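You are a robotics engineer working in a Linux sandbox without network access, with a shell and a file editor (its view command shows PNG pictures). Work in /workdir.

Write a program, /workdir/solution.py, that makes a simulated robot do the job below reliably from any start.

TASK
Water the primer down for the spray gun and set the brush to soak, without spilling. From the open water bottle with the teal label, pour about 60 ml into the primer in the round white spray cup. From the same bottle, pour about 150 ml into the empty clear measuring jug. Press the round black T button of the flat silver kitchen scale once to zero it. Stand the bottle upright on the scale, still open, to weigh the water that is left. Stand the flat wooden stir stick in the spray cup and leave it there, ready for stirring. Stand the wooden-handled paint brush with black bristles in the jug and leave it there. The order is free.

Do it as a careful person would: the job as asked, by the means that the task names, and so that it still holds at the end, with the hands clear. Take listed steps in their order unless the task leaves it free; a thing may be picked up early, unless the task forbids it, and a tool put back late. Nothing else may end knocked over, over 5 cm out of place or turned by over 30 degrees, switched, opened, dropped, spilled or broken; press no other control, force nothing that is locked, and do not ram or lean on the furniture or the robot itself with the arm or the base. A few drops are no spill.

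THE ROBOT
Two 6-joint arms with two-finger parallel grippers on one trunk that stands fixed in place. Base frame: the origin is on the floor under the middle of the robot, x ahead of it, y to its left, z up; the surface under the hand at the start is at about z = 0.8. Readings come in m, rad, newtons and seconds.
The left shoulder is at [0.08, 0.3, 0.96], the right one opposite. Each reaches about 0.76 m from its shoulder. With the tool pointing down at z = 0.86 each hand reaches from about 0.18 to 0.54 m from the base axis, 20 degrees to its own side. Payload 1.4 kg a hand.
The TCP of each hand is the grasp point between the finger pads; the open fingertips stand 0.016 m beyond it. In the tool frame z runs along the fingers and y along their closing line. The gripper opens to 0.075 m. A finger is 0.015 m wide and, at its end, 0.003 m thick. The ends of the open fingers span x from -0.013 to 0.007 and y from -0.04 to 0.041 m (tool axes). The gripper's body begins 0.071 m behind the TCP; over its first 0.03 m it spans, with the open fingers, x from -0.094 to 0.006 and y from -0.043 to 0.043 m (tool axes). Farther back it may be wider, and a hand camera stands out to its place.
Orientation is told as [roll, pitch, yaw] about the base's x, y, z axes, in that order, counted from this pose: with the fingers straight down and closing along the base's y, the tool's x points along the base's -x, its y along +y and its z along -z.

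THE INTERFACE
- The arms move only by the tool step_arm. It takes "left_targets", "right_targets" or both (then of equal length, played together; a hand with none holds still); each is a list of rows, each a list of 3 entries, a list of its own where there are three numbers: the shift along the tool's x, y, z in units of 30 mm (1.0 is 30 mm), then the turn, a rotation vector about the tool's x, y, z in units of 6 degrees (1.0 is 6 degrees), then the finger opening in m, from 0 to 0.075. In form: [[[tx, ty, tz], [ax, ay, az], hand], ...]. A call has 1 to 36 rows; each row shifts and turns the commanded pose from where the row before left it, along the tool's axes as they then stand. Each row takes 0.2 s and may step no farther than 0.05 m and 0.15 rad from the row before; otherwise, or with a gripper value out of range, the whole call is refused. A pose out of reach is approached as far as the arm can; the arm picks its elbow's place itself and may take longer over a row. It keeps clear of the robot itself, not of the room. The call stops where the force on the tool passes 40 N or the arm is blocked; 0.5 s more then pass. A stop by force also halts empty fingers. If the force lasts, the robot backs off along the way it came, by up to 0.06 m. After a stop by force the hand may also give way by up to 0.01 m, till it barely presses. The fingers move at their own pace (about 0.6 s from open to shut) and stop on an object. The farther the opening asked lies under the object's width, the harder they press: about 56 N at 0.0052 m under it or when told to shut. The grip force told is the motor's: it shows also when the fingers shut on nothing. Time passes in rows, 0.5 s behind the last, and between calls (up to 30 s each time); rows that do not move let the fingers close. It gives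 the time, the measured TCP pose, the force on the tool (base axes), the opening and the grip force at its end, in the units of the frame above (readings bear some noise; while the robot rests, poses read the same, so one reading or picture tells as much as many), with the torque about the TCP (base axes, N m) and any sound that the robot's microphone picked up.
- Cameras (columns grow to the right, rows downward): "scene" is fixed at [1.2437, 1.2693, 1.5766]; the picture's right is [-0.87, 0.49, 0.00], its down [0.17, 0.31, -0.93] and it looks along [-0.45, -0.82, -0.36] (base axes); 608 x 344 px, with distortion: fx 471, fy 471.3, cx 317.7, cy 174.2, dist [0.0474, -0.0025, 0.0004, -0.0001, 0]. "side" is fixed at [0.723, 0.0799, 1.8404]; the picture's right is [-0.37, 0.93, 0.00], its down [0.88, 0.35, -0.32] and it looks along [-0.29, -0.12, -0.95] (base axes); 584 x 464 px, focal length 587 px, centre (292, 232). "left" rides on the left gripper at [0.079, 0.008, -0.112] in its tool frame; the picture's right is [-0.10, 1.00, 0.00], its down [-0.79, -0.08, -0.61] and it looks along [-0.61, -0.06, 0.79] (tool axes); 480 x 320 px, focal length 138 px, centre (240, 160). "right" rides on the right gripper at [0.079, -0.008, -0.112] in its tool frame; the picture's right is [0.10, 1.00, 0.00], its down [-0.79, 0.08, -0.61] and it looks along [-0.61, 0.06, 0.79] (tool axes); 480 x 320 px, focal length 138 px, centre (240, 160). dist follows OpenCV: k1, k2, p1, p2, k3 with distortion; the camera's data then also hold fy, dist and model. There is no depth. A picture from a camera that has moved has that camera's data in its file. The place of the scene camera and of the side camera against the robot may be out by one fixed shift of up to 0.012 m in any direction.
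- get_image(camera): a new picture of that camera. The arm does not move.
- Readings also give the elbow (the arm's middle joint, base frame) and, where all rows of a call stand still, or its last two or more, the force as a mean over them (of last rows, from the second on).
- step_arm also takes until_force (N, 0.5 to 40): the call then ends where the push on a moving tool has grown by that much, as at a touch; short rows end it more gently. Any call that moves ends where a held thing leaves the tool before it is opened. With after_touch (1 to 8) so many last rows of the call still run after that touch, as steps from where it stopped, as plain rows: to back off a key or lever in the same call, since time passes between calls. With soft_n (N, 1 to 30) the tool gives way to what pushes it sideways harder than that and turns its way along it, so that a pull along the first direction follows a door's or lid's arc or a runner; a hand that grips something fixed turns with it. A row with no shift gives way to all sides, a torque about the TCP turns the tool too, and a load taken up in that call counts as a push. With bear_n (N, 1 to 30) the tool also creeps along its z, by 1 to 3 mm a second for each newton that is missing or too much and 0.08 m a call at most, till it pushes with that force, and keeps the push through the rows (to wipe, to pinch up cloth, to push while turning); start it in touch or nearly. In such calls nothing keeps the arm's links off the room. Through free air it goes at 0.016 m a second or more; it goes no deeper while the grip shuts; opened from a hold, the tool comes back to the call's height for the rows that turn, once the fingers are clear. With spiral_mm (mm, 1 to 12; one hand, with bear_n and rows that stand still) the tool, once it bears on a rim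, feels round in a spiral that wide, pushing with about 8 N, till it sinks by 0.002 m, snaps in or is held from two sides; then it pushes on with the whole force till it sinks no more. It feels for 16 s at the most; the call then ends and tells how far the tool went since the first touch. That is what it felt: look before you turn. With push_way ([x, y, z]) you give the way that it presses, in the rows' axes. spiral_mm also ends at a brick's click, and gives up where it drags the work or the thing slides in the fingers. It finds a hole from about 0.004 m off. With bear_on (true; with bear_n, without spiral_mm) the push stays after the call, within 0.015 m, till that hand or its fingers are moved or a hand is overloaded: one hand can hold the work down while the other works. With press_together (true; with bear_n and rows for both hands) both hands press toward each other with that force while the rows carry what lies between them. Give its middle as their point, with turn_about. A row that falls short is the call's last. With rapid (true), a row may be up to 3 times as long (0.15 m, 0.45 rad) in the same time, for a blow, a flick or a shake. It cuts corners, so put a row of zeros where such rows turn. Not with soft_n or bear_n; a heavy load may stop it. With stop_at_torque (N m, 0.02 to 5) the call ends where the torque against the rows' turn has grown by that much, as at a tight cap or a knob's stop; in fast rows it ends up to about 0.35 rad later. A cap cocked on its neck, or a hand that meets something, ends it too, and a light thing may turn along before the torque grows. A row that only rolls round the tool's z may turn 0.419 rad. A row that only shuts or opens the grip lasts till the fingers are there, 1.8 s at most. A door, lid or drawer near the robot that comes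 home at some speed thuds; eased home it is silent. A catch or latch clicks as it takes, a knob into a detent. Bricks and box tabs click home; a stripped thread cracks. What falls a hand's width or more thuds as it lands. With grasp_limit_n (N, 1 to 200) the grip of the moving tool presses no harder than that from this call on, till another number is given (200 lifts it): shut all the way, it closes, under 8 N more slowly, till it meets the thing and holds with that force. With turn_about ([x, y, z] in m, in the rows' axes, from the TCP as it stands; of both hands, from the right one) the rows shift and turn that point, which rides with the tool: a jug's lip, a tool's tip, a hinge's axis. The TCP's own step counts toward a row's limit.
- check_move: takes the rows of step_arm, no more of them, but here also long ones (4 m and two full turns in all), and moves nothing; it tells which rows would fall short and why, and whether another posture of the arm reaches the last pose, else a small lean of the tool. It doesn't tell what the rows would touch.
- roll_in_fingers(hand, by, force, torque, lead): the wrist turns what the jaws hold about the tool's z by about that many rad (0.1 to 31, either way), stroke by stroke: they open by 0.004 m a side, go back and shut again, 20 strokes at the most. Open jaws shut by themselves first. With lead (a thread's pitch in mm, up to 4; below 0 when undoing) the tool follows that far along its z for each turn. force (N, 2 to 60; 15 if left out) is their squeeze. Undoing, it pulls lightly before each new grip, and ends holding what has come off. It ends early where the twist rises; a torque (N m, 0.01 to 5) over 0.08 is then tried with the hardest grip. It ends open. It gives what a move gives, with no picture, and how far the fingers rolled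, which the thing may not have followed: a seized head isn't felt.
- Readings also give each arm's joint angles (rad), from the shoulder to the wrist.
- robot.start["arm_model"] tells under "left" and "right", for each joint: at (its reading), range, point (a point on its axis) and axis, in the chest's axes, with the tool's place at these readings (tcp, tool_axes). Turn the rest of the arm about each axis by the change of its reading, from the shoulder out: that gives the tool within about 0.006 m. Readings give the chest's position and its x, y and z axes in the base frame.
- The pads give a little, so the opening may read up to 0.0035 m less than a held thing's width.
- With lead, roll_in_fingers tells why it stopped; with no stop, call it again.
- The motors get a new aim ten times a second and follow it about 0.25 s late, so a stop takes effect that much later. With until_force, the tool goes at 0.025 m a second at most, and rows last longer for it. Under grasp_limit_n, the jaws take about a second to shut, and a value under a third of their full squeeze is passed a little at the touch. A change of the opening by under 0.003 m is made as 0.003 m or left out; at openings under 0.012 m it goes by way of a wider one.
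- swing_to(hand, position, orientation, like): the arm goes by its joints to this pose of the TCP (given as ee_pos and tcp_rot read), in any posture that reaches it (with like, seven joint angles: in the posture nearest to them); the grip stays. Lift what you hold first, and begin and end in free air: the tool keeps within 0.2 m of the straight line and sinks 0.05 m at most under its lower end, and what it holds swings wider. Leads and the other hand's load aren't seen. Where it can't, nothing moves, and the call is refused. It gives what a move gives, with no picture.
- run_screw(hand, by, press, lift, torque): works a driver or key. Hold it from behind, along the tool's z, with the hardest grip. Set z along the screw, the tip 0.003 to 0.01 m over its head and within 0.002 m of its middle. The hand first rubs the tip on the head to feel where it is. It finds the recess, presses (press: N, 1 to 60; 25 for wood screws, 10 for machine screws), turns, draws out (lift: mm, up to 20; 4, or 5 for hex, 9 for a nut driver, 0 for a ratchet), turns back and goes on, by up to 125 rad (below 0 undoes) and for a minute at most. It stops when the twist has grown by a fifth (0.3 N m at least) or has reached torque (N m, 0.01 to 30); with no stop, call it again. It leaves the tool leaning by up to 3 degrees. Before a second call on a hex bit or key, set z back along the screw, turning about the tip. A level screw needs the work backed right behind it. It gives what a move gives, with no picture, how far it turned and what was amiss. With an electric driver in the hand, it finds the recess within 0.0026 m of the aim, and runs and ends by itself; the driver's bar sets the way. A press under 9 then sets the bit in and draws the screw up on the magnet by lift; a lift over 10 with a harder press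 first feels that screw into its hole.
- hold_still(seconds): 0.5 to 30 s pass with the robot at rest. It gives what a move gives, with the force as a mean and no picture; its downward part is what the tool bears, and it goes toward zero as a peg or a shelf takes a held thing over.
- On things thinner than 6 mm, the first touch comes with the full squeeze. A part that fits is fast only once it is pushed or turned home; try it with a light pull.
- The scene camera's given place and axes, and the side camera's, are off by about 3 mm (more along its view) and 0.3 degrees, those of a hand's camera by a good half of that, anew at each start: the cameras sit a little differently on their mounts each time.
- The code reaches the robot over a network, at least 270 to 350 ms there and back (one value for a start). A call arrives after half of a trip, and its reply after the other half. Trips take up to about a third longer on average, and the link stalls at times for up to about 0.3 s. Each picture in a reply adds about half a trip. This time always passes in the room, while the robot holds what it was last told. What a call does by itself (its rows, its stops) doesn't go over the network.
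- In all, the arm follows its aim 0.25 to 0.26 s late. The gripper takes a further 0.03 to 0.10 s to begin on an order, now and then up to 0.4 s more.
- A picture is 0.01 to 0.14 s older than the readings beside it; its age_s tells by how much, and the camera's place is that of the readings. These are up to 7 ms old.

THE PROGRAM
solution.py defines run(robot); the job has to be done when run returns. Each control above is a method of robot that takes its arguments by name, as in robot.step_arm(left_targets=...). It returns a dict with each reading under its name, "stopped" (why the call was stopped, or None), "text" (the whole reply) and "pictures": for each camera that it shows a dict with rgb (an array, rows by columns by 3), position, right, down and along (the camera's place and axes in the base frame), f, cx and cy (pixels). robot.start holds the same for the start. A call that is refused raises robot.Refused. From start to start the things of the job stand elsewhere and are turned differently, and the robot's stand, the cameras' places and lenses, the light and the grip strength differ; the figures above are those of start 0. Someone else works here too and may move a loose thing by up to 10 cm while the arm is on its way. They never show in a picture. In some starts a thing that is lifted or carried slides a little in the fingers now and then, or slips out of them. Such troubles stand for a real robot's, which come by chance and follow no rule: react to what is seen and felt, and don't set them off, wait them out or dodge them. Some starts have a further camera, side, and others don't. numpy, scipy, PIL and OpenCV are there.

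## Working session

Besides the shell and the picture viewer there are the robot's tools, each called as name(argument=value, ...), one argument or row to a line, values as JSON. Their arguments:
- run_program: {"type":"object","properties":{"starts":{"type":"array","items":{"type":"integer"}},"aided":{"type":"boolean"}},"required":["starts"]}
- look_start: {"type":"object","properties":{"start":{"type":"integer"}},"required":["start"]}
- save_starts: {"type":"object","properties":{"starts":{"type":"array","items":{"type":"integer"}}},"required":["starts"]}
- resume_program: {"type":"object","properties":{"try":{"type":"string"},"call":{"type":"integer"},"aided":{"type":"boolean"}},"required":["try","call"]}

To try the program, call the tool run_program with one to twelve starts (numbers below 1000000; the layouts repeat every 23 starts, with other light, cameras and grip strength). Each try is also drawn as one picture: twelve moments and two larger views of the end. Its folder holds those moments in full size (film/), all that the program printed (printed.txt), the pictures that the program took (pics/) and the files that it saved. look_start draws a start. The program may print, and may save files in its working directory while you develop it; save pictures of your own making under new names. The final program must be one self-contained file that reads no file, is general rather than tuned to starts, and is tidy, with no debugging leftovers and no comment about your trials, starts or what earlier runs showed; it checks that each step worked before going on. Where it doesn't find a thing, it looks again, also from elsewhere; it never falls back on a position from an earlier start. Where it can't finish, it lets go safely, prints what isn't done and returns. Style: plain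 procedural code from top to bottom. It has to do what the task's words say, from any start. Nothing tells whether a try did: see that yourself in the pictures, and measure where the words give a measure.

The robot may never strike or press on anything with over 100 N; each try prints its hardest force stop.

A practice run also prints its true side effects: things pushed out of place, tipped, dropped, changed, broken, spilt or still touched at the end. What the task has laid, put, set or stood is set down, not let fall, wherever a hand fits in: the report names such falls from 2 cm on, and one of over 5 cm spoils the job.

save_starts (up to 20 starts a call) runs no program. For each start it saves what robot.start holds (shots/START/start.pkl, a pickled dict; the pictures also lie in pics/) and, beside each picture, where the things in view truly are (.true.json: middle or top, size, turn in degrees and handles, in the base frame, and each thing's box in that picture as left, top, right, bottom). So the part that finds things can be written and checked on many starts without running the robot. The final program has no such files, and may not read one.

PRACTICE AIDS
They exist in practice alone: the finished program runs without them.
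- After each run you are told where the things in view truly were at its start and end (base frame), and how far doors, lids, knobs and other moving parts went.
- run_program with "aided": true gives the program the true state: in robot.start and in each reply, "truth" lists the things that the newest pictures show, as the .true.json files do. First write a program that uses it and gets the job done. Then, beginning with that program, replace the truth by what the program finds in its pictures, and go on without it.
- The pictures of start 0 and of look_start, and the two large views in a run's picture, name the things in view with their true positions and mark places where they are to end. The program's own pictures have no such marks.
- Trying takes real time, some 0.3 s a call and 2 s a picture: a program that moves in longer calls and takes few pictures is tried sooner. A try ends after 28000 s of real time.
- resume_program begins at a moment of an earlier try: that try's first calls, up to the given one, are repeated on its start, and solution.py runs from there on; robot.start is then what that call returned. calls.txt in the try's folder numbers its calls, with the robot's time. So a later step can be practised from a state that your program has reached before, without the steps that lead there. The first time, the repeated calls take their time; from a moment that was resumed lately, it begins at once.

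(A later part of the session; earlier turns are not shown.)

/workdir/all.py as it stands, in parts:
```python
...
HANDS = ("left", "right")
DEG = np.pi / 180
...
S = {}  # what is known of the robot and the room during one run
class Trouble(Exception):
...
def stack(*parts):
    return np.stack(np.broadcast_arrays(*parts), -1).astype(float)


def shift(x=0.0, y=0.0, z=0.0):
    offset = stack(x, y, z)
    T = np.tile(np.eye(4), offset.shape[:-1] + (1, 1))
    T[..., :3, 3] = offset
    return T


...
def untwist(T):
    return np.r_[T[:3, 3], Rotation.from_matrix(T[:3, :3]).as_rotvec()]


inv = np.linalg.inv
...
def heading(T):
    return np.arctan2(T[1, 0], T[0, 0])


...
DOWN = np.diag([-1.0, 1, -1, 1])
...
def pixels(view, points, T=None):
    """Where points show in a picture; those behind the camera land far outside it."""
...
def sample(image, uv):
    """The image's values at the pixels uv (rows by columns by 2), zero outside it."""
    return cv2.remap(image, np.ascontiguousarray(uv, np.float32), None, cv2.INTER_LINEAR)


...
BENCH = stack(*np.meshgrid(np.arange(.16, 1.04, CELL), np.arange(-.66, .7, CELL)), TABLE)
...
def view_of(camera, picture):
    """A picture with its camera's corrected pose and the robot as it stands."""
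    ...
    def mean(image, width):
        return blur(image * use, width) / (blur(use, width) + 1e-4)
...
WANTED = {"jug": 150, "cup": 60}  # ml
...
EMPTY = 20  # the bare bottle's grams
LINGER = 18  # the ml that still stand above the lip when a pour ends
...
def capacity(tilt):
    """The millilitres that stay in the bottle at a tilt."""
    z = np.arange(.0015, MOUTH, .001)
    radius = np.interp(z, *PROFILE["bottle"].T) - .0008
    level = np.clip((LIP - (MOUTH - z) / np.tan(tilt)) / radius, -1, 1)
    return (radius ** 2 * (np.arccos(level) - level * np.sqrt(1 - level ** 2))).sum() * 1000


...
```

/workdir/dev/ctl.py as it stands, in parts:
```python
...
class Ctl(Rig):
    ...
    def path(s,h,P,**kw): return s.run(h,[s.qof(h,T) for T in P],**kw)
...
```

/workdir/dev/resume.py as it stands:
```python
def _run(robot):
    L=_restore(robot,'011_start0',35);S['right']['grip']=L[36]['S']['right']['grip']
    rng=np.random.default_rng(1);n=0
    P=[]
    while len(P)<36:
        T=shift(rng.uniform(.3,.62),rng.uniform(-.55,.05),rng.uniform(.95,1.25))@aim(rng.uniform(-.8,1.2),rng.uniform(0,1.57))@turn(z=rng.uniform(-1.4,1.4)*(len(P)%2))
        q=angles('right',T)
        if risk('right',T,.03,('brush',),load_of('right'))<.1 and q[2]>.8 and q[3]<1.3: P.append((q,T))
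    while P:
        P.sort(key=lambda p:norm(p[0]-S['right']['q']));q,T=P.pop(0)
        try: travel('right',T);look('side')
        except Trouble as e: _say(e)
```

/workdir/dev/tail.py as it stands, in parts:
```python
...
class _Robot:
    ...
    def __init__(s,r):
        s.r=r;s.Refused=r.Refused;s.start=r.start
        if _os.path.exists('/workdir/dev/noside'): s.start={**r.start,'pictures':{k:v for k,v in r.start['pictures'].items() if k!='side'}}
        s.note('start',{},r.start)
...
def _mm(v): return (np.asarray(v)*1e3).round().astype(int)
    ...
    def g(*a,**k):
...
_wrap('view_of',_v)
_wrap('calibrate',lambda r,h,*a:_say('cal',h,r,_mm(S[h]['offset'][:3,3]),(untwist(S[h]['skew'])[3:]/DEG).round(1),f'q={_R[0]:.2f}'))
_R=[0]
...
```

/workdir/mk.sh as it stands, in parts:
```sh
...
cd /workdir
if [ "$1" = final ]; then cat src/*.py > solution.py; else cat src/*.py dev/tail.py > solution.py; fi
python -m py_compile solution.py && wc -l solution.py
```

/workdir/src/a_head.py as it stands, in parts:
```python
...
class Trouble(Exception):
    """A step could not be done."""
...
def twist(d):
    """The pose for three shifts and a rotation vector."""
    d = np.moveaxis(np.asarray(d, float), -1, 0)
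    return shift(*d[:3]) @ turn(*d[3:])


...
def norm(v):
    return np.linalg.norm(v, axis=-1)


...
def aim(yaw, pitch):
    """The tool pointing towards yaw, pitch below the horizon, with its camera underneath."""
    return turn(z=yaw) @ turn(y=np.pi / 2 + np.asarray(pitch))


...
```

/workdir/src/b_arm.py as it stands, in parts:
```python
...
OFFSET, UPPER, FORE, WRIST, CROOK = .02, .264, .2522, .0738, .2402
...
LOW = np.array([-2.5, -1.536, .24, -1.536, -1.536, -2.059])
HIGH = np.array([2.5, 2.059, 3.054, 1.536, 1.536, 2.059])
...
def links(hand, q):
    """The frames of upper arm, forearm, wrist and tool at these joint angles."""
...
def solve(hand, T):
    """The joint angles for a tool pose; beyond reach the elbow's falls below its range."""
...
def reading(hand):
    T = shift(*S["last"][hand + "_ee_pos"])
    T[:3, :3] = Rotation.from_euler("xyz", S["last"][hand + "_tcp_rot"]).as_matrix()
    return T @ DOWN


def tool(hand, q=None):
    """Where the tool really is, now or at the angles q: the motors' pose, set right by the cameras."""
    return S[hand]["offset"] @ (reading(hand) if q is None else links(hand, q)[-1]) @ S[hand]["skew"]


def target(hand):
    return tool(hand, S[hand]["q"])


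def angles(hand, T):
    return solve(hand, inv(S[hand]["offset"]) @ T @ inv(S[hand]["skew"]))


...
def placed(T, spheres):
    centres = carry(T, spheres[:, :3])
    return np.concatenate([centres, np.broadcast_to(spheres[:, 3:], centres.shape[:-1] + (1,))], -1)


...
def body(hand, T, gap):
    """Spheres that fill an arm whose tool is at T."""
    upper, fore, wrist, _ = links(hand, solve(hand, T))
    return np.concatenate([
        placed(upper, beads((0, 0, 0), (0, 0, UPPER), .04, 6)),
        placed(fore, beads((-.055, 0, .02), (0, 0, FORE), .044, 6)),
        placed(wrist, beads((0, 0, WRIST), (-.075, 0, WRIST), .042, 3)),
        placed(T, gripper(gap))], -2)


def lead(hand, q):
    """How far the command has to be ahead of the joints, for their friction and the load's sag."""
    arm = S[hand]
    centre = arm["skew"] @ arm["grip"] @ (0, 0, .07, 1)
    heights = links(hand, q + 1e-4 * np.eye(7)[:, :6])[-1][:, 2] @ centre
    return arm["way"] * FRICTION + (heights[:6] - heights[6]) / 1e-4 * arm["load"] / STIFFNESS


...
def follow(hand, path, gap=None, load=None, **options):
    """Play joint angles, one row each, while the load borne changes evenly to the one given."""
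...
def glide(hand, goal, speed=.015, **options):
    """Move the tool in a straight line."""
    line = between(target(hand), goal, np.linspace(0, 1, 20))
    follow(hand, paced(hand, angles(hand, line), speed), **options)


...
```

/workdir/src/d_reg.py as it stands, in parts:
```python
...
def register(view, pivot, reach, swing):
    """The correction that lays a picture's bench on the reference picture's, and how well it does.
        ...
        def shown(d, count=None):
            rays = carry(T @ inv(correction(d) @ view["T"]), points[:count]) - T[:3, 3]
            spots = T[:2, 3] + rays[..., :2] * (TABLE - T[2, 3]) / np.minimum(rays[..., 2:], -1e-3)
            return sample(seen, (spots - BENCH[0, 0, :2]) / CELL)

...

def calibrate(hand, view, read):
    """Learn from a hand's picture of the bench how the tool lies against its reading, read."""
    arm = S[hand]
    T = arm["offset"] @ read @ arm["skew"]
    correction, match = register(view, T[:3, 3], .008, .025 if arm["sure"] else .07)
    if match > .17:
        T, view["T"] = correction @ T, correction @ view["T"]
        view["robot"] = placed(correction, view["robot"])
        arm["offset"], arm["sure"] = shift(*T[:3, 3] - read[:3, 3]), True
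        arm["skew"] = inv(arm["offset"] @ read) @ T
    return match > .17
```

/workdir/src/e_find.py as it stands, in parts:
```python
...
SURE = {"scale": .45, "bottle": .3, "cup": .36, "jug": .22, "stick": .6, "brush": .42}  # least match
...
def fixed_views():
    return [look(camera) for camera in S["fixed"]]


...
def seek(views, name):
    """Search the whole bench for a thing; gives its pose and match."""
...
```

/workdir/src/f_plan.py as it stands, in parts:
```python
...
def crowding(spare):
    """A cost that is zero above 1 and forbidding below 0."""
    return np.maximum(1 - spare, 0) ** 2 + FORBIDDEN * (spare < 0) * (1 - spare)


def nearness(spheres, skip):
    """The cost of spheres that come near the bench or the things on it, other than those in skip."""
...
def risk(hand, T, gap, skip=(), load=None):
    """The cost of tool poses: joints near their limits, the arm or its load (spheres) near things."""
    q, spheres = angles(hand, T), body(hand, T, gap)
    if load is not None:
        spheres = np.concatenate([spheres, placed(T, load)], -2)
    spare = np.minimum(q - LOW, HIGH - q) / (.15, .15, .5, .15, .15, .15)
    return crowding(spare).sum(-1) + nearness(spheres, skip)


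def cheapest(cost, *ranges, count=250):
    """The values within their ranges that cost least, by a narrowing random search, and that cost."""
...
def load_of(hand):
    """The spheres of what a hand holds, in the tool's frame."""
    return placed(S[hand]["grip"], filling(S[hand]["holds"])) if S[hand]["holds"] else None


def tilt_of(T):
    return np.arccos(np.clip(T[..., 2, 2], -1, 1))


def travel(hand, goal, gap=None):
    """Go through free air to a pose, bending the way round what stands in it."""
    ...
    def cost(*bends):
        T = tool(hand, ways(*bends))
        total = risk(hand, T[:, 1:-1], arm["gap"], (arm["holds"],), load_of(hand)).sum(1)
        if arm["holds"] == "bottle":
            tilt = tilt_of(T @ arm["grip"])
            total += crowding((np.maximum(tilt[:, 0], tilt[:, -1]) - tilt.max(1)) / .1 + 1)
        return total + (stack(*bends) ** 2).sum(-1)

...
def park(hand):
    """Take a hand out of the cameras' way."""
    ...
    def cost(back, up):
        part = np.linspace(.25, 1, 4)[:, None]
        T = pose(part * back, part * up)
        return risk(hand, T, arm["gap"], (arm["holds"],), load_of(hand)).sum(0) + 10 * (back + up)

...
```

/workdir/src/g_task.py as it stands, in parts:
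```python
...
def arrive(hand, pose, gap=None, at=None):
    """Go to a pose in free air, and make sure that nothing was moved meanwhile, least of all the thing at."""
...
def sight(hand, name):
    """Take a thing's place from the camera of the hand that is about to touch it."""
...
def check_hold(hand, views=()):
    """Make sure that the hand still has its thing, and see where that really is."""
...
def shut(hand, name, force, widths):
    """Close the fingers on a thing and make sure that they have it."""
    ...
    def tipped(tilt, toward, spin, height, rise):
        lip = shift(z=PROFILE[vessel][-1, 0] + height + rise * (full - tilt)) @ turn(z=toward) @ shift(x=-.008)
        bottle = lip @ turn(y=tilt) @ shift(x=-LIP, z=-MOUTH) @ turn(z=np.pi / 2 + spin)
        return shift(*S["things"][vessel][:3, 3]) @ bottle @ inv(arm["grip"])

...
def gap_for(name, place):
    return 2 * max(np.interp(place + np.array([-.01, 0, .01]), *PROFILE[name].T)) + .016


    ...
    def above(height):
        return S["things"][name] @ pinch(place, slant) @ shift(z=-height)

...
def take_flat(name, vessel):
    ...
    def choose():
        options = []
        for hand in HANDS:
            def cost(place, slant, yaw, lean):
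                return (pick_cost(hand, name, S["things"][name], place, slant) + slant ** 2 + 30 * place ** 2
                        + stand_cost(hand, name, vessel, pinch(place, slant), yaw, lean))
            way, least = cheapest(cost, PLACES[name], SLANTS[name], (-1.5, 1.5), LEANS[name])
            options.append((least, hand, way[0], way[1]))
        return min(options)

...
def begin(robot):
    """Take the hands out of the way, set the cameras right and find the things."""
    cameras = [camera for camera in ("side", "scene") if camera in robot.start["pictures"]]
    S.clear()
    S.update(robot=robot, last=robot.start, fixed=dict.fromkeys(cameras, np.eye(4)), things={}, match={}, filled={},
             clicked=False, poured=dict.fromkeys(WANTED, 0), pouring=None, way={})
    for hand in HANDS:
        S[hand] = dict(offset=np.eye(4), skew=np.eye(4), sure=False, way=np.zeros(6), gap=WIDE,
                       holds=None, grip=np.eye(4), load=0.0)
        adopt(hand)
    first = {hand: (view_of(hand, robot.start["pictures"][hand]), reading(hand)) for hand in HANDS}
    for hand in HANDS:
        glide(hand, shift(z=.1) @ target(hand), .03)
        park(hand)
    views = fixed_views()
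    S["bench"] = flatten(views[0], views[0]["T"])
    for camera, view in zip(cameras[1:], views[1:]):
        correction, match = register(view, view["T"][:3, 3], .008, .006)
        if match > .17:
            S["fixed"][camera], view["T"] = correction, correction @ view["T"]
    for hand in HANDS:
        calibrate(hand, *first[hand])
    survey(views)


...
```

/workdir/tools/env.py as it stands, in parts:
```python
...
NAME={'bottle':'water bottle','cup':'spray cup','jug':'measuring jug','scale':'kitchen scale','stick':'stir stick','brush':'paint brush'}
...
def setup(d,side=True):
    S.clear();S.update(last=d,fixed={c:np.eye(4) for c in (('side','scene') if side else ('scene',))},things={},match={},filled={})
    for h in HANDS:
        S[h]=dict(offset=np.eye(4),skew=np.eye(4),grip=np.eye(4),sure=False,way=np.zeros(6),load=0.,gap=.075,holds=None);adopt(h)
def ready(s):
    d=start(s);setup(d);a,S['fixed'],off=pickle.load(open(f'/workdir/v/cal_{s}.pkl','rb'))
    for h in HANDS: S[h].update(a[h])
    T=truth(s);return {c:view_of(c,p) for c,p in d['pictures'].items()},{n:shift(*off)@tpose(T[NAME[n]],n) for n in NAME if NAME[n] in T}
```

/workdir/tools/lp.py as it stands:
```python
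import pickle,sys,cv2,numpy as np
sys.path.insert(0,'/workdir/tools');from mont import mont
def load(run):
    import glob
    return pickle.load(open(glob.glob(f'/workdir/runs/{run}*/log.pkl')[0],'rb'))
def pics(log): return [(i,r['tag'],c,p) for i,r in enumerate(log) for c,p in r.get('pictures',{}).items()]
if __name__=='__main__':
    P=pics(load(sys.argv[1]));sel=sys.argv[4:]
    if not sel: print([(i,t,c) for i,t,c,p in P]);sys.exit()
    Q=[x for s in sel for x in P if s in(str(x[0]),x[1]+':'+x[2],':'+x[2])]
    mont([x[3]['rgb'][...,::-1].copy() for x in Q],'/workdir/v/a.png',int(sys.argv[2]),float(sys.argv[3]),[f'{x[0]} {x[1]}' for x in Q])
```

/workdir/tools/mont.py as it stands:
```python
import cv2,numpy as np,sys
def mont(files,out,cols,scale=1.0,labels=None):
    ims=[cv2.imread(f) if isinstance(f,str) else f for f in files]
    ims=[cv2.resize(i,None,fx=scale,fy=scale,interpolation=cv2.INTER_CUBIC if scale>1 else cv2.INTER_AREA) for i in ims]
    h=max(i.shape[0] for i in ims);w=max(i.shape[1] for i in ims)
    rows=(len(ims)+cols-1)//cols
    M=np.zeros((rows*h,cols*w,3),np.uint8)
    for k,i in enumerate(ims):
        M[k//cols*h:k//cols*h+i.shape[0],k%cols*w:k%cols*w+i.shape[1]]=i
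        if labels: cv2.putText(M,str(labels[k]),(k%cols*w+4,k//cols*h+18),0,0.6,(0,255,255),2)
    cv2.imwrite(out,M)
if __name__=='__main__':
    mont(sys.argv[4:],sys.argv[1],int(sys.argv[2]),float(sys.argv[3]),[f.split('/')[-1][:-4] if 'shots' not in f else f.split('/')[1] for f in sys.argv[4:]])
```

```bash
cd /workdir && rm dev/resume.py dev/dry && cat tools/prep.py && python - <<'E'
import re
def sub(f,a,b):
    s=open(f).read();assert s.count(a)==1,(f,a,s.count(a));open(f,'w').write(s.replace(a,b))
B='src/b_arm.py'
sub(B,'''    """Where the tool really is, now or at the angles q: the motors' pose, set right by the cameras."""
    return S[hand]["offset"] @ (reading(hand) if q is None else links(hand, q)[-1]) @ S[hand]["skew"]
''','''    """Where the tool really is, now or at the motors' angles q, by what the cameras have shown."""
    q = solve(hand, reading(hand)) if q is None else q
    return shift(*S[hand]["offset"]) @ links(hand, q + S[hand]["skew"])[-1]
''')
sub(B,'''    return solve(hand, inv(S[hand]["offset"]) @ T @ inv(S[hand]["skew"]))
''','''    return solve(hand, shift(*-S[hand]["offset"]) @ T) - S[hand]["skew"]
''')
sub(B,'''    centre = arm["skew"] @ arm["grip"] @ (0, 0, .07, 1)''','''    centre = arm["grip"] @ (0, 0, .07, 1)''')
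sub(B,'''    upper, fore, wrist, _ = links(hand, solve(hand, T))
    return np.concatenate([''','''    upper, fore, wrist, _ = links(hand, solve(hand, T))
    return np.concatenate([''')
D='src/d_reg.py'
s=open(D).read();i=s.index('def calibrate');s=s[:i]+'''def calibrate(hand, view, read):
    """Learn from a hand's picture of the bench how its wrist and its place differ from the reading, read."""
    arm, q = S[hand], solve(hand, read)
    T = tool(hand, q)
    correction, match = register(view, T[:3, 3], *((.005, .012) if arm["sure"] else (.008, .07)))
    if match > .17:
        T, view["T"] = correction @ T, correction @ view["T"]
        view["robot"] = placed(correction, view["robot"])
        bend, side, roll = Rotation.from_matrix((inv(links(hand, q)[1]) @ T)[:3, :3]).as_euler("YXZ")
        arm["skew"] = np.r_[q[:3], bend - CROOK, -side, roll] - q
        arm["offset"], arm["sure"] = (T - links(hand, q + arm["skew"])[-1])[:3, 3], True
    return match > .17
''';open(D,'w').write(s)
F='src/f_plan.py'
sub(F,'''    q, spheres = angles(hand, T), body(hand, T, gap)
    if load is not None:
        spheres = np.concatenate([spheres, placed(T, load)], -2)
    spare = np.minimum(q - LOW, HIGH - q) / (.15, .15, .5, .15, .15, .15)
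    return crowding(spare).sum(-1) + nearness(spheres, skip)
''','''    spheres = body(hand, T, gap)
    if load is not None:
        spheres = np.concatenate([spheres, placed(T, load)], -2)
    q = np.stack([angles(hand, T), solve(hand, shift(*-S["origin"]) @ T)])  # as the motors and as the links lie
    spare = np.minimum(q - LOW, HIGH - q).min(0) / (.2, .2, .6, .2, .2, .2)
    spare[..., 2] *= abs(spare[..., 2])  # the reach to spare goes with the square of the elbow's bend
    return 3 * crowding(spare - .15).sum(-1) + nearness(spheres, skip)
''')
G='src/g_task.py'
sub(G,'''dict(offset=np.eye(4), skew=np.eye(4), sure''','''dict(offset=np.zeros(3), skew=np.zeros(6), sure''')
sub(G,'''clicked=False, poured''','''origin=np.zeros(3), clicked=False, poured''')
sub(G,'''    for hand in HANDS:
        calibrate(hand, *first[hand])
''','''    for hand, (view, read) in first.items():
        calibrate(hand, view, read)
        S["origin"] += (tool(hand, solve(hand, read)) - read)[:3, 3] / 2
''')
sub('dev/tail.py',"_mm(S[h]['offset'][:3,3]),(untwist(S[h]['skew'])[3:]/DEG).round(1)","_mm(S[h]['offset']),(S[h]['skew'][3:]/DEG).round(1)")
sub('tools/env.py',"offset=np.eye(4),skew=np.eye(4)","offset=np.zeros(3),skew=np.zeros(6)")
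sub('tools/env.py',"match={},filled={})","match={},filled={},origin=np.zeros(3))")
sub('tools/env.py',"a,S['fixed'],off=pickle","a,S['fixed'],off,S['origin']=pickle")
E
```

```text
from env import *
# cache calibrations for the saved starts
C={}
for s in STARTS[int(sys.argv[1])::2]:
    d=start(s);setup(d);ref=view_of('side',d['pictures']['side']);S['bench']=flatten(ref,ref['T'])
    for h in HANDS: calibrate(h,view_of(h,d['pictures'][h]),reading(h))
    v=view_of('scene',d['pictures']['scene']);S['fixed']['scene']=register(v,v['T'][:3,3],.008,.006)[0]
    V=[view_of(c,d['pictures'][c]) for c in ('side','scene')];T=truth(s)
    off=np.mean([(fit(V,n,tpose(T[NAME[n]],n),on_bench(n,.006))[0]-tpose(T[NAME[n]],n))[:3,3] for n in('cup','stick')],0)
    pickle.dump(({h:{k:S[h][k] for k in('offset','skew','sure')} for h in HANDS},S['fixed'],off),open(f'v/cal_{s}.pkl','wb'))
```

```bash
cd /workdir && python - <<'E'
s=open('tools/prep.py').read()
s=s.replace("for h in HANDS: calibrate(h,view_of(h,d['pictures'][h]),reading(h))","ok=[calibrate(h,view_of(h,d['pictures'][h]),reading(h)) for h in HANDS];E=[(tool(h)-reading(h))[:3,3] for h in HANDS]")
s=s.replace("S['fixed'],off),open","S['fixed'],off,np.mean(E,0)),open")
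s+="    print(s,ok,*np.r_[E[0]-off,E[1]-off]*1e3,*S['left']['skew'][3:]/DEG,*S['right']['skew'][3:]/DEG,flush=True)\n"
open('tools/prep.py','w').write(s)
E
export OMP_NUM_THREADS=1 OPENBLAS_NUM_THREADS=1; (python tools/prep.py 0 > v/p0.txt 2>&1 & python tools/prep.py 1 > v/p1.txt 2>&1; wait); cat v/p0.txt v/p1.txt | python -c "
import sys,numpy as np,re
np.set_printoptions(linewidth=200,suppress=True,precision=1)
L=sys.stdin.read().split('\n')[:-1];print([l[:30] for l in L if 'False' in l]);A=np.array([[float(x) for x in l.split(']')[1].split()] for l in L]);print(len(A),A.mean(0),A.std(0),abs(A).max(0),sep='\n')"
```

```text
[]
80
[ 0.4 -1.  -1.8  0.4  2.   0.2 -0.4  0.2 -0.1  1.2  0.1  0.2]
[1.7 2.4 2.2 2.2 2.6 2.4 1.7 1.2 2.  2.3 1.6 2.4]
[ 3.7  6.3  8.4  5.7  6.7 11.1  4.7  4.6  4.5  5.1  5.1  4.7]
```

```bash
cd /workdir && cat > tools/sub.py <<'E'
def sub(f,a,b):
    f={'B':'src/b_arm.py','C':'src/c_see.py','D':'src/d_reg.py','E':'src/e_find.py','F':'src/f_plan.py','G':'src/g_task.py','A':'src/a_head.py','T':'dev/tail.py'}.get(f,f)
    f='/workdir/'+f
    s=open(f).read();assert s.count(a)==1,(f,a,s.count(a));open(f,'w').write(s.replace(a,b))
E
python - <<'E'
import sys;sys.path.insert(0,'tools')
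from sub import sub
sub('G','''    S[hand].update(holds=name, grip=inv(tool(hand)) @ S["things"][name])
''','''    meant = inv(target(hand)) @ S["things"][name]
    miss = untwist(inv(tool(hand)) @ target(hand)) * (1, 0, 1, 0, 1, 0)  # the pads set the rest right
    S[hand].update(holds=name, grip=twist(miss) @ meant)
''')
sub('G','''    S["pouring"] = (vessel, None)
    follow(hand, angles(hand, tipped(np.linspace(first, last - 2 * DEG, 16), *way)))
    more = last - tilt_of(tool(hand) @ arm["grip"])
    tilts = last - 2 * DEG + np.clip(more, .5 * DEG, 4 * DEG) * np.linspace(.2, 1, 5)
    follow(hand, angles(hand, tipped(tilts, *way)))
    S["last"] = S["robot"].hold_still(seconds=8)
    S["pouring"], S["way"] = (vessel, tilt_of(tool(hand) @ arm["grip"])), {vessel: tuple(way[:2])}
    follow(hand, angles(hand, tipped(np.linspace(tilts[-1], first, 11)[1:], *way)))
    S["pouring"] += ("over",)
''','''    S["pouring"] = (vessel, None)
    try:
        tip(last - 2 * DEG, 16)
        tip(last - 2 * DEG + np.clip(last - tilt_of(tool(hand) @ arm["grip"]), .5 * DEG, 4 * DEG), 5)
        S["last"] = S["robot"].hold_still(seconds=8)
        S["pouring"], S["way"] = (vessel, tilt_of(tool(hand) @ arm["grip"])), {vessel: tuple(way[:2])}
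    finally:
        tip(first, 10)
''')
sub('G','''    # The tilt is only repeatable''','''    def tip(tilt, rows):
        tilts = np.linspace(tilt_of(target(hand) @ arm["grip"]), tilt, rows + 1)[1:]
        follow(hand, angles(hand, tipped(tilts, *way)))

    # The tilt is only repeatable''')
sub('G','''vessel, tilt = S["pouring"][:2]''','''vessel, tilt = S["pouring"]''')
sub('G','''risk(hand, T @ shift(z=-.05), gap, (name,))''','''risk(hand, T @ shift(z=-.06), gap, (name,))''')
sub('G','''    gap = gap_for(name, place)
    arrive(hand, shift(z=.03) @ above(.05), gap)
    sight(hand, name)
    glide(hand, above(.03))
    sight(hand, name)
    glide(hand, above(-.004), .01)
    shut(hand, name, 40, (gap - .028, gap - .008))
    glide(hand, target(hand) @ shift(z=-.05), .01)
    check_hold(hand)
''','''    def cost(x, y):
        T = shift(x, y, np.linspace(0, .05, 3)[:, None]) @ above(0)
        return risk(hand, T, gap, (name, "bench"), load_of(hand)).mean(0) + 2000 * (x ** 2 + y ** 2)

    gap = gap_for(name, place)
    arrive(hand, above(.06), gap)
    sight(hand, name)
    glide(hand, above(.025))
    sight(hand, name)
    glide(hand, above(-.006), .01)
    shut(hand, name, 40, (gap - .028, gap - .008))
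    # It is first drawn out from under whatever may overhang it.
    S["things"][name] = shift(*cheapest(cost, (-.04, .04), (-.04, .04))[0]) @ S["things"][name]
    glide(hand, above(-.002), .008)
    glide(hand, shift(z=.05) @ above(0), .01)
    check_hold(hand)
''')
sub('G','''    glide(hand, shift(z=.03) @ target(hand) @ shift(z=-.06))
    S["filled"][name] = vessel
    del S["things"][name]
    park(hand)
''','''    del S["things"][name]
    S["filled"][name] = vessel
    glide(hand, shift(z=.03) @ target(hand) @ shift(z=-.06))
    park(hand)
    lying, match = seek(fixed_views(), name)
    if match > SURE[name]:
        S["things"][name] = lying
        del S["filled"][name]
        raise Trouble(f"the {name} lies on the bench")
''')
sub('F','''    if arm["holds"]:
        travel(hand, shift(.45, side * .45, 1.1) @ aim(side * .4, .2))
    else:
        travel(hand, shift(.29, side * .45, 1.05) @ aim(side * .6, 1.0))
    command''','''    if arm["holds"]:
        pose = shift(.45, side * .45, 1.1) @ aim(side * .4, .2)
    else:
        pose = shift(.29, side * .45, 1.05) @ aim(side * .6, 1.0)
    if norm(untwist(inv(pose) @ tool(hand))) < .1:
        return
    travel(hand, pose)
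    command''')
sub('F','''    way, _ = cheapest(cost, (0, 0 if arm["holds"] else .1), (0, .2))
    glide(hand, pose(*way))''','''    way, _ = cheapest(cost, (0, 0 if arm["holds"] else .1), (0, .2))
    if way.sum() > .005:
        glide(hand, pose(*way))''')
E
cat tools/p2.py; cat tools/k1.py
```

```text
from env import *
for s in STARTS[int(sys.argv[1]):int(sys.argv[2])]:
    d=start(s);T=truth(s);setup(d);t0=time.time();o=f'{s:3d}'
    ref=view_of('side',d['pictures']['side']);S['bench']=flatten(ref,ref['T'])
    for h in HANDS:
        v=view_of(h,d['pictures'][h]);D,m=register(v,tool(h)[:3,3],.008,.07);calibrate(h,v,reading(h))
        o+=f" {h[0]} {m:.2f} {(S[h]['offset'][:3,3]*1e3).round().astype(int)} {(untwist(S[h]['skew'])[3:]/DEG).round(1)}"
    v=view_of('scene',d['pictures']['scene']);D,m=register(v,v['T'][:3,3],.008,.006);S['fixed']['scene']=D
    o+=f" scene {m:.2f} {((carry(D,np.array([[.55,0,.85]]))[0]-[.55,0,.85])*1e3).round().astype(int)} {time.time()-t0:.1f}s"
    V=[view_of(c,d['pictures'][c]) for c in ('side','scene')];print(o);o='     '
    for n in NAME:
        F=[fit(V,n,c,on_bench(n,.005)) for c in candidates(V[0],n,3)];k=int(np.argmax([f[1] for f in F]));P,q,w=F[k];tp=tpose(T[NAME[n]],n)
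        e=(P[:2,3]-tp[:2,3])*1e3;a=(heading(P)-heading(tp)+np.pi)%(2*np.pi)-np.pi
        sec=max([f[1] for f in F if norm(f[0][:2,3]-P[:2,3])>.02]+[0])
        o+=f' |{n[:3]}{k} {e[0]:3.0f} {e[1]:3.0f} '+('' if n in ('bottle','cup') else f'{a/DEG:.0f}d ')+f'{q:.2f}/{sec:.2f} w{w:.0f}'
    print(o,round(time.time()-t0))
from env import *
# feasibility of the flat things' plans on true layouts
def pinch(place,slant): return shift(x=place)@turn(x=np.pi)@turn(y=slant)@shift(z=-TIP)
FLOOR=.005
for s in STARTS[:23]:
    d=start(s);T=truth(s);setup(d);S['things']={n:tpose(T[NAME[n]],n) for n in NAME};S['things']['bottle']=S['things']['scale']@shift(*PAN);o=f'{s:2d}';t0=time.time()
    for name,vessel,rng_,sl,ln in (('stick','cup',(-.06,.0),(-.1,.1),(.05,.14)),('brush','jug',(-.085,-.048),(-.4,.35),(-.2,.2))):
        res=[]
        for hand in HANDS:
            def parts(place,slant,yaw,lean):
                hold=pinch(place,slant);G=S['things'][name]@hold
                stand=shift(*S['things'][vessel][:3,3]+(0,0,FLOOR))@aim(yaw,lean)@turn(x=np.pi)@shift(x=-PROFILE[name][-1,0])@hold
                return [risk(hand,G,.045,(name,'bench')),risk(hand,shift(z=.06)@G,.045,(name,)),risk(hand,stand,WIDE,(name,)),risk(hand,shift(z=.16)@stand,WIDE,(name,)),risk(hand,shift(z=.03)@stand@shift(z=-.06),WIDE,(name,))]
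            v,c=cheapest(lambda *a:sum(parts(*a))+a[1]**2,rng_,sl,(-1.5,1.5),ln);res.append((c,hand,v,np.array(parts(*v))))
        c,h,v,p=min(res,key=lambda r:r[0]);o+=f' | {name} {h[0]} {c:.2f} {v.round(2)} {p.round(1)} other {max(r[0] for r in res):.0f}'
    print(o,round(time.time()-t0,1))
```

```bash
cd /workdir && cat > tools/dry.py <<'E'
# kinematic dry run of the whole job on true layouts
from env import *
import traceback
log=[];cur=['']
def fake_follow(hand,path,gap=None,load=None,**o):
    if (path<LOW-.02).any() or (path>HIGH+.02).any(): raise Trouble('reach '+str(path.min(0).round(2))+str(path.max(0).round(2)))
    a=S[hand];a['q']=path[-1];a['gap']=a['gap'] if gap is None else gap
    Q=np.stack([path,solve(hand,shift(*-S['origin'])@tool(hand,path))]).reshape(-1,6);M.append(np.minimum(Q-LOW,HIGH-Q).min(0))
    T=links(hand,path[-1])[-1];a['command']=T
    S['last']={**S['last'],hand+'_ee_pos':T[:3,3],hand+'_tcp_rot':Rotation.from_matrix((T@DOWN)[:3,:3]).as_euler('xyz'),'text':'click',hand+'_opening':a['gap'] or W[0]}
    if hand=='left' and a['holds']=='bottle': g[0]=min(g[0],capacity(max(tilt_of(tool(hand)@a['grip']),.3))+EMPTY+LINGER)
W=[.055];g=[0];M=[]
class R:
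    Refused=KeyError
    def swing_to(s,**k): return S['last']
    def hold_still(s,**k): return S['last']
_ch=cheapest
def ch(cost,*r,**k):
    v,c=_ch(cost,*r,**k);log.append((sys._getframe(1).f_code.co_name if sys._getframe(1).f_code.co_name!='plan' else sys._getframe(2).f_code.co_name,v,c));return v,c
_shut=shut
def sh(hand,name,force,widths): W[0]=np.mean(widths);_shut(hand,name,force,widths)
G.update(follow=fake_follow,cheapest=ch,shut=sh,look=lambda c:{},fixed_views=lambda:[],survey=lambda v:[],sight=lambda *a:None,check_hold=lambda *a:None,seek=lambda *a:(None,0),
  fit=lambda *a:(None,),read_display=lambda *a:round(g[0]))
verbose='-v' in sys.argv
for s in [int(x) for x in sys.argv[1:] if x[0]!='-']:
    _,things=ready(s);S.update(things=things,robot=R(),clicked=False,poured=dict.fromkeys(WANTED,0),pouring=None,way={},match=dict.fromkeys(NAME,1));g[0]=346;log.clear();M.clear();t0=time.time();o=''
    for h in HANDS: G['glide'](h,shift(z=.1)@target(h),.03);G['park'](h)
    for f in (G['zero_scale'],G['share_water'],lambda:G['stand_in']('brush','jug'),lambda:G['stand_in']('stick','cup')):
        try: f()
        except Trouble as e: o+=f' TROUBLE {e} in {[x.name for x in traceback.extract_tb(sys.exc_info()[2])][-4:-1]}';[S[h].update(holds=None) for h in HANDS];[G['adopt'](h) for h in HANDS]
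    if verbose:
        for n,v,c in log: print('  ',n,v.round(3) if len(v)<9 else '',round(c,2))
    K={}
    for k,(n,v,c) in enumerate(log):
        if n=='choose':
            if k and log[k-1][0]=='choose' and k in pair: K.setdefault(n,[]).append(min(c,log[k-1][2]))
            else: pair=[k+1]
        else: K.setdefault(n,[]).append(c)
    print(s,s%23,' '.join(f'{n[:9]}:{max(c):.1f}' if n not in('choose','take_bottle') else f'{n[:6]}:{np.round(c[:2] if n!="choose" else c,1)}' for n,c in K.items() if n not in('read_scale',)),'min',np.min(M,0)[2:].round(2),o,f'{time.time()-t0:.0f}s',flush=True)
E
export OMP_NUM_THREADS=1 OPENBLAS_NUM_THREADS=1; cd tools; timeout 500 python dry.py -v 0
```

```text
   travel  0.43
   travel  0.88
   zero_scale [0.011 1.412] 0.32
   take_bottle [-0.67   0.266  0.12 ] 0.0
   stand_bottle [-1.033] 0.0
   read_scale [-1.7   1.22  0.14] 5.27
   travel  0.85
   take_bottle [-1.161  0.22   0.09 ] 0.08
   travel  0.85
   pour [-1.907 -0.141  0.065  0.058] 4.89
   stand_bottle [-1.205] 0.02
   travel  0.31
   read_scale [-1.7   1.22  0.14] 5.27
   travel  0.89
   take_bottle [-1.161  0.22   0.09 ] 0.08
   travel  0.85
   pour [-1.907 -0.141  0.07   0.026] 4.86
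   stand_bottle [-1.205] 0.02
   travel  0.43
   read_scale [-1.7   1.22  0.14] 5.27
   travel  0.89
   take_bottle [-1.161  0.22   0.09 ] 0.08
   travel  0.85
   pour [-1.671 -0.142  0.068  0.004] 4.53
   travel  0.22
   stand_bottle [-1.205] 0.02
   travel  0.43
   read_scale [-1.7   1.22  0.14] 5.27
   travel  0.89
   take_bottle [-1.161  0.22   0.09 ] 0.08
   travel  0.85
   pour [-1.671 -0.142  0.069  0.   ] 4.5
   travel  0.11
   stand_bottle [-1.205] 0.02
   travel  0.43
   read_scale [-1.7   1.22  0.14] 5.27
   travel  0.89
   travel  0.57
   choose [-0.065 -0.1   -0.734  0.1  ] 10394.87
   choose [-0.068 -0.092  0.871  0.1  ] 10.74
   turn_brush [-0.005 -1.     0.     0.055] 1.49
   pick [0. 0.] 0.0
   choose [-0.065 -0.1   -0.736  0.1  ] 10909.17
   choose [-0.072  0.18   0.233  0.1  ] 0.25
   pick [0. 0.] 0.0
   stand_in [0.948 0.1  ] 0.5
   travel  0.67
   travel  0.48
   choose [-0.086  0.08  -0.114  0.137] 454.68
   choose [-0.054 -0.08   0.58   0.086] 9.23
   travel  1.72
   pick [-0.024 -0.001] 1.59
   stand_in [0.153 0.067] 0.0
   travel  0.91
   travel  0.88
0 0 travel:1.7 zero_scal:0.3 take_b:[0.  0.1] stand_bot:0.0 pour:4.9 choose:[10.7  0.3  9.2] turn_brus:1.5 pick:1.6 stand_in:0.5 min [0.31 0.04 0.21 0.54]  15s
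```

```bash
cd /workdir/tools; export OMP_NUM_THREADS=1 OPENBLAS_NUM_THREADS=1; (python dry.py $(seq 1 2 22) > ../v/d0.txt 2>&1 & python dry.py $(seq 2 2 22) > ../v/d1.txt 2>&1; wait); sort -n ../v/d0.txt ../v/d1.txt | cut -c1-260
```

```text
1 1 travel:1.1 zero_scal:0.0 take_b:[0.  0.6] stand_bot:0.3 pour:4.9 choose:[984.2   0.2   0. ] turn_brus:0.9 pick:0.2 stand_in:0.3 min [0.7  0.1  0.17 0.26]  14s
2 2 travel:1.1 zero_scal:0.0 take_b:[0.  0.5] stand_bot:0.3 pour:4.9 choose:[1161.4    0.2    0. ] turn_brus:0.4 pick:0.5 stand_in:0.2 min [0.65 0.05 0.18 0.23]  15s
3 3 travel:1.2 zero_scal:0.3 take_b:[0.  0.6] stand_bot:0.3 pour:4.9 choose:[24.3  0.2  0. ] turn_brus:0.8 pick:1.4 stand_in:0.4 min [0.65 0.07 0.17 0.54]  16s
4 4 travel:0.9 zero_scal:0.0 take_b:[0.  0.8] stand_bot:0.5 pour:4.9 choose:[ 34.2   0.2 323.9] turn_brus:0.5 pick:0.0 stand_in:0.4 min [0.67 0.1  0.18 0.51]  TROUBLE no room to take the stick in ['<module>', '<lambda>', 'stand_in'] 12s
5 5 travel:1.5 zero_scal:0.0 take_b:[0.9 0.2] stand_bot:0.1 pour:4.9 choose:[984.2   0.3   0. ] turn_brus:1.6 pick:0.2 stand_in:0.6 min [0.53 0.07 0.19 0.48]  16s
6 6 travel:4.3 zero_scal:0.3 take_b:[14.8  0.4] stand_bot:0.5 pour:4.9 choose:[19.8  0.5  2.8] turn_brus:4.3 pick:1.6 stand_in:1.0 min [0.23 0.1  0.18 0.19]  14s
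7 7 travel:2.6 zero_scal:0.0 take_b:[0.  0.3] stand_bot:0.1 pour:4.9 choose:[5.3 0.2 0. ] turn_brus:0.0 pick:0.3 stand_in:0.3 min [0.64 0.09 0.18 0.23]  16s
8 8 travel:1.7 zero_scal:0.0 take_b:[0. 0.] stand_bot:0.0 pour:4.9 choose:[5.6 0.2 0. ] turn_brus:0.1 pick:0.1 stand_in:0.4 min [0.65 0.11 0.22 0.41]  12s
9 9 travel:0.9 zero_scal:0.3 take_b:[0.  0.8] stand_bot:0.4 pour:4.9 choose:[982.2   0.2   2.7] turn_brus:0.5 pick:2.2 stand_in:0.3 min [0.75 0.1  0.17 0.14]  15s
10 10 travel:2.9 zero_scal:0.0 take_b:[0.  0.7] stand_bot:0.4 pour:4.9 choose:[985.    0.2   0. ] turn_brus:0.6 pick:0.3 stand_in:0.3 min [0.56 0.1  0.16 0.23]  14s
11 11 travel:0.9 zero_scal:0.0 take_b:[0.  0.4] stand_bot:0.2 pour:4.9 choose:[1035.7    0.2    1.1] turn_brus:0.9 pick:0.2 stand_in:0.4 min [0.72 0.07 0.19 0.26]  13s
12 12 travel:0.9 zero_scal:0.3 take_b:[0.5 0.5] stand_bot:0.2 pour:4.9 choose:[10.   0.2  2.8] turn_brus:0.4 pick:2.1 stand_in:0.4 min [0.54 0.05 0.19 0.15]  14s
13 13 travel:1.7 zero_scal:0.0 take_b:[730.5] choose:[7.1 0.2 0.3] turn_brus:1.1 pick:0.0 stand_in:0.4 min [0.75 0.06 1.03 1.  ]  TROUBLE no room to take the bottle in ['share_water', 'weigh', 'take_bottle'] 5s
14 14 travel:0.9 zero_scal:0.3 take_b:[0.  0.7] stand_bot:0.4 pour:4.9 choose:[984.2   0.2   8.1] turn_brus:1.1 pick:4.4 stand_in:0.4 min [0.67 0.04 0.19 0.06]  13s
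15 15 travel:1.0 zero_scal:0.3 take_b:[0.  0.5] stand_bot:0.2 pour:4.9 choose:[11.6  0.2  2.8] turn_brus:0.4 pick:2.2 stand_in:0.4 min [0.86 0.02 0.18 0.14]  13s
16 16 travel:1.0 zero_scal:0.3 take_b:[0.2 0.6] stand_bot:0.3 pour:4.9 choose:[1196.2    0.2    3.1] turn_brus:0.6 pick:2.4 stand_in:0.2 min [0.58 0.06 0.18 0.13]  12s
17 17 travel:1.8 zero_scal:0.3 take_b:[0.  0.2] stand_bot:0.1 pour:4.9 choose:[13.6  0.2  0. ] turn_brus:0.0 pick:1.4 stand_in:0.3 min [0.65 0.08 0.2  0.51]  12s
18 18 travel:1.4 zero_scal:0.0 take_b:[0.1 0.7] stand_bot:0.4 pour:4.9 choose:[10.5  0.3  1.2] turn_brus:0.8 pick:0.2 stand_in:0.7 min [0.55 0.08 0.19 0.24]  12s
19 19 travel:1.8 zero_scal:0.0 take_b:[4.9 0.2] stand_bot:0.1 pour:4.9 choose:[984.2   0.3   0.9] turn_brus:1.5 pick:0.5 stand_in:0.5 min [0.37 0.09 0.19 0.47]  13s
20 20 travel:1.3 zero_scal:0.0 take_b:[7.  0.2] stand_bot:0.1 pour:4.9 choose:[ 36.4   0.3 406.4] turn_brus:4.4 pick:0.7 stand_in:0.5 min [0.4  0.09 0.19 0.29]  TROUBLE no room to take the stick in ['<module>', '<lambda>', 'stand_in'] 13s
21 21 travel:0.8 zero_scal:0.0 take_b:[0.  0.6] stand_bot:0.5 pour:4.9 choose:[984.    0.2 389.2] turn_brus:0.7 pick:0.2 stand_in:0.3 min [0.71 0.09 0.17 0.22]  TROUBLE no room to take the stick in ['<module>', '<lambda>', 'stand_in'] 13s
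22 22 travel:0.9 zero_scal:0.0 take_b:[2.8 0. ] stand_bot:0.0 pour:5.4 choose:[27.1  2.2] turn_brus:1113.3 pick:0.6 stand_in:0.0 min [0.42 0.02 0.22 0.18]  TROUBLE no room to turn the brush in ['stand_in', 'take_flat', 'turn_brush'] 13s
```

```bash
cd /workdir/tools; cat > b4.py <<'E'
from env import *
ims=[];lab=[]
for s in map(int,sys.argv[1:]):
    V,T=ready(s);v=V['side'];im=sample(v['rgb'],pixels(v,BENCH))[...,::-1]
    im=np.ascontiguousarray(im[60:560,60:400].transpose(1,0,2)[::-1,::-1]);ims.append(im);lab.append(str(s))
    print(s,*[f'{n} {T[n][:2,3].round(2)}'+(f'{heading(T[n])/DEG:.0f}' if n not in('cup','bottle') else '') for n in T])
mont(ims,'/workdir/v/a.png',3,1,lab)
E
python b4.py 4 20 21 13 22 6 0 14 19
```

```text
4 bottle [0.71 0.06] cup [0.54 0.02] jug [ 0.55 -0.15]-179 scale [0.49 0.24]-90 stick [ 0.4  -0.03]98 brush [ 0.37 -0.26]-180
20 bottle [0.72 0.06] cup [0.6  0.03] jug [ 0.52 -0.16]2 scale [0.54 0.23]-90 stick [0.38 0.01]91 brush [ 0.42 -0.27]-180
21 bottle [0.77 0.26] cup [0.55 0.14] jug [ 0.52 -0.05]-90 scale [0.49 0.34]-90 stick [0.36 0.1 ]-65 brush [ 0.37 -0.16]-180
13 bottle [0.82 0.17] cup [0.5  0.05] jug [ 0.61 -0.13]-158 scale [0.54 0.23]-90 stick [0.37 0.03]-86 brush [ 0.41 -0.26]-180
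22 bottle [0.77 0.07] cup [ 0.61 -0.02] jug [ 0.62 -0.19]-15 scale [0.6  0.18]-90 stick [ 0.48 -0.1 ]77 brush [ 0.48 -0.31]-180
6 bottle [0.75 0.05] cup [0.58 0.08] jug [ 0.6  -0.09]-161 scale [0.59 0.28]-90 stick [0.47 0.08]-90 brush [ 0.47 -0.22]-180
0 bottle [0.71 0.03] cup [ 0.54 -0.  ] jug [ 0.59 -0.18]6 scale [0.55 0.17]-90 stick [ 0.43 -0.03]-90 brush [ 0.43 -0.32]-180
14 bottle [0.72 0.09] cup [0.52 0.03] jug [ 0.57 -0.16]-90 scale [0.54 0.23]-90 stick [0.42 0.03]-90 brush [ 0.42 -0.26]-180
19 bottle [0.75 0.  ] cup [0.57 0.  ] jug [ 0.57 -0.17]-90 scale [0.54 0.22]-90 stick [ 0.4  -0.03]80 brush [ 0.42 -0.28]-180
```

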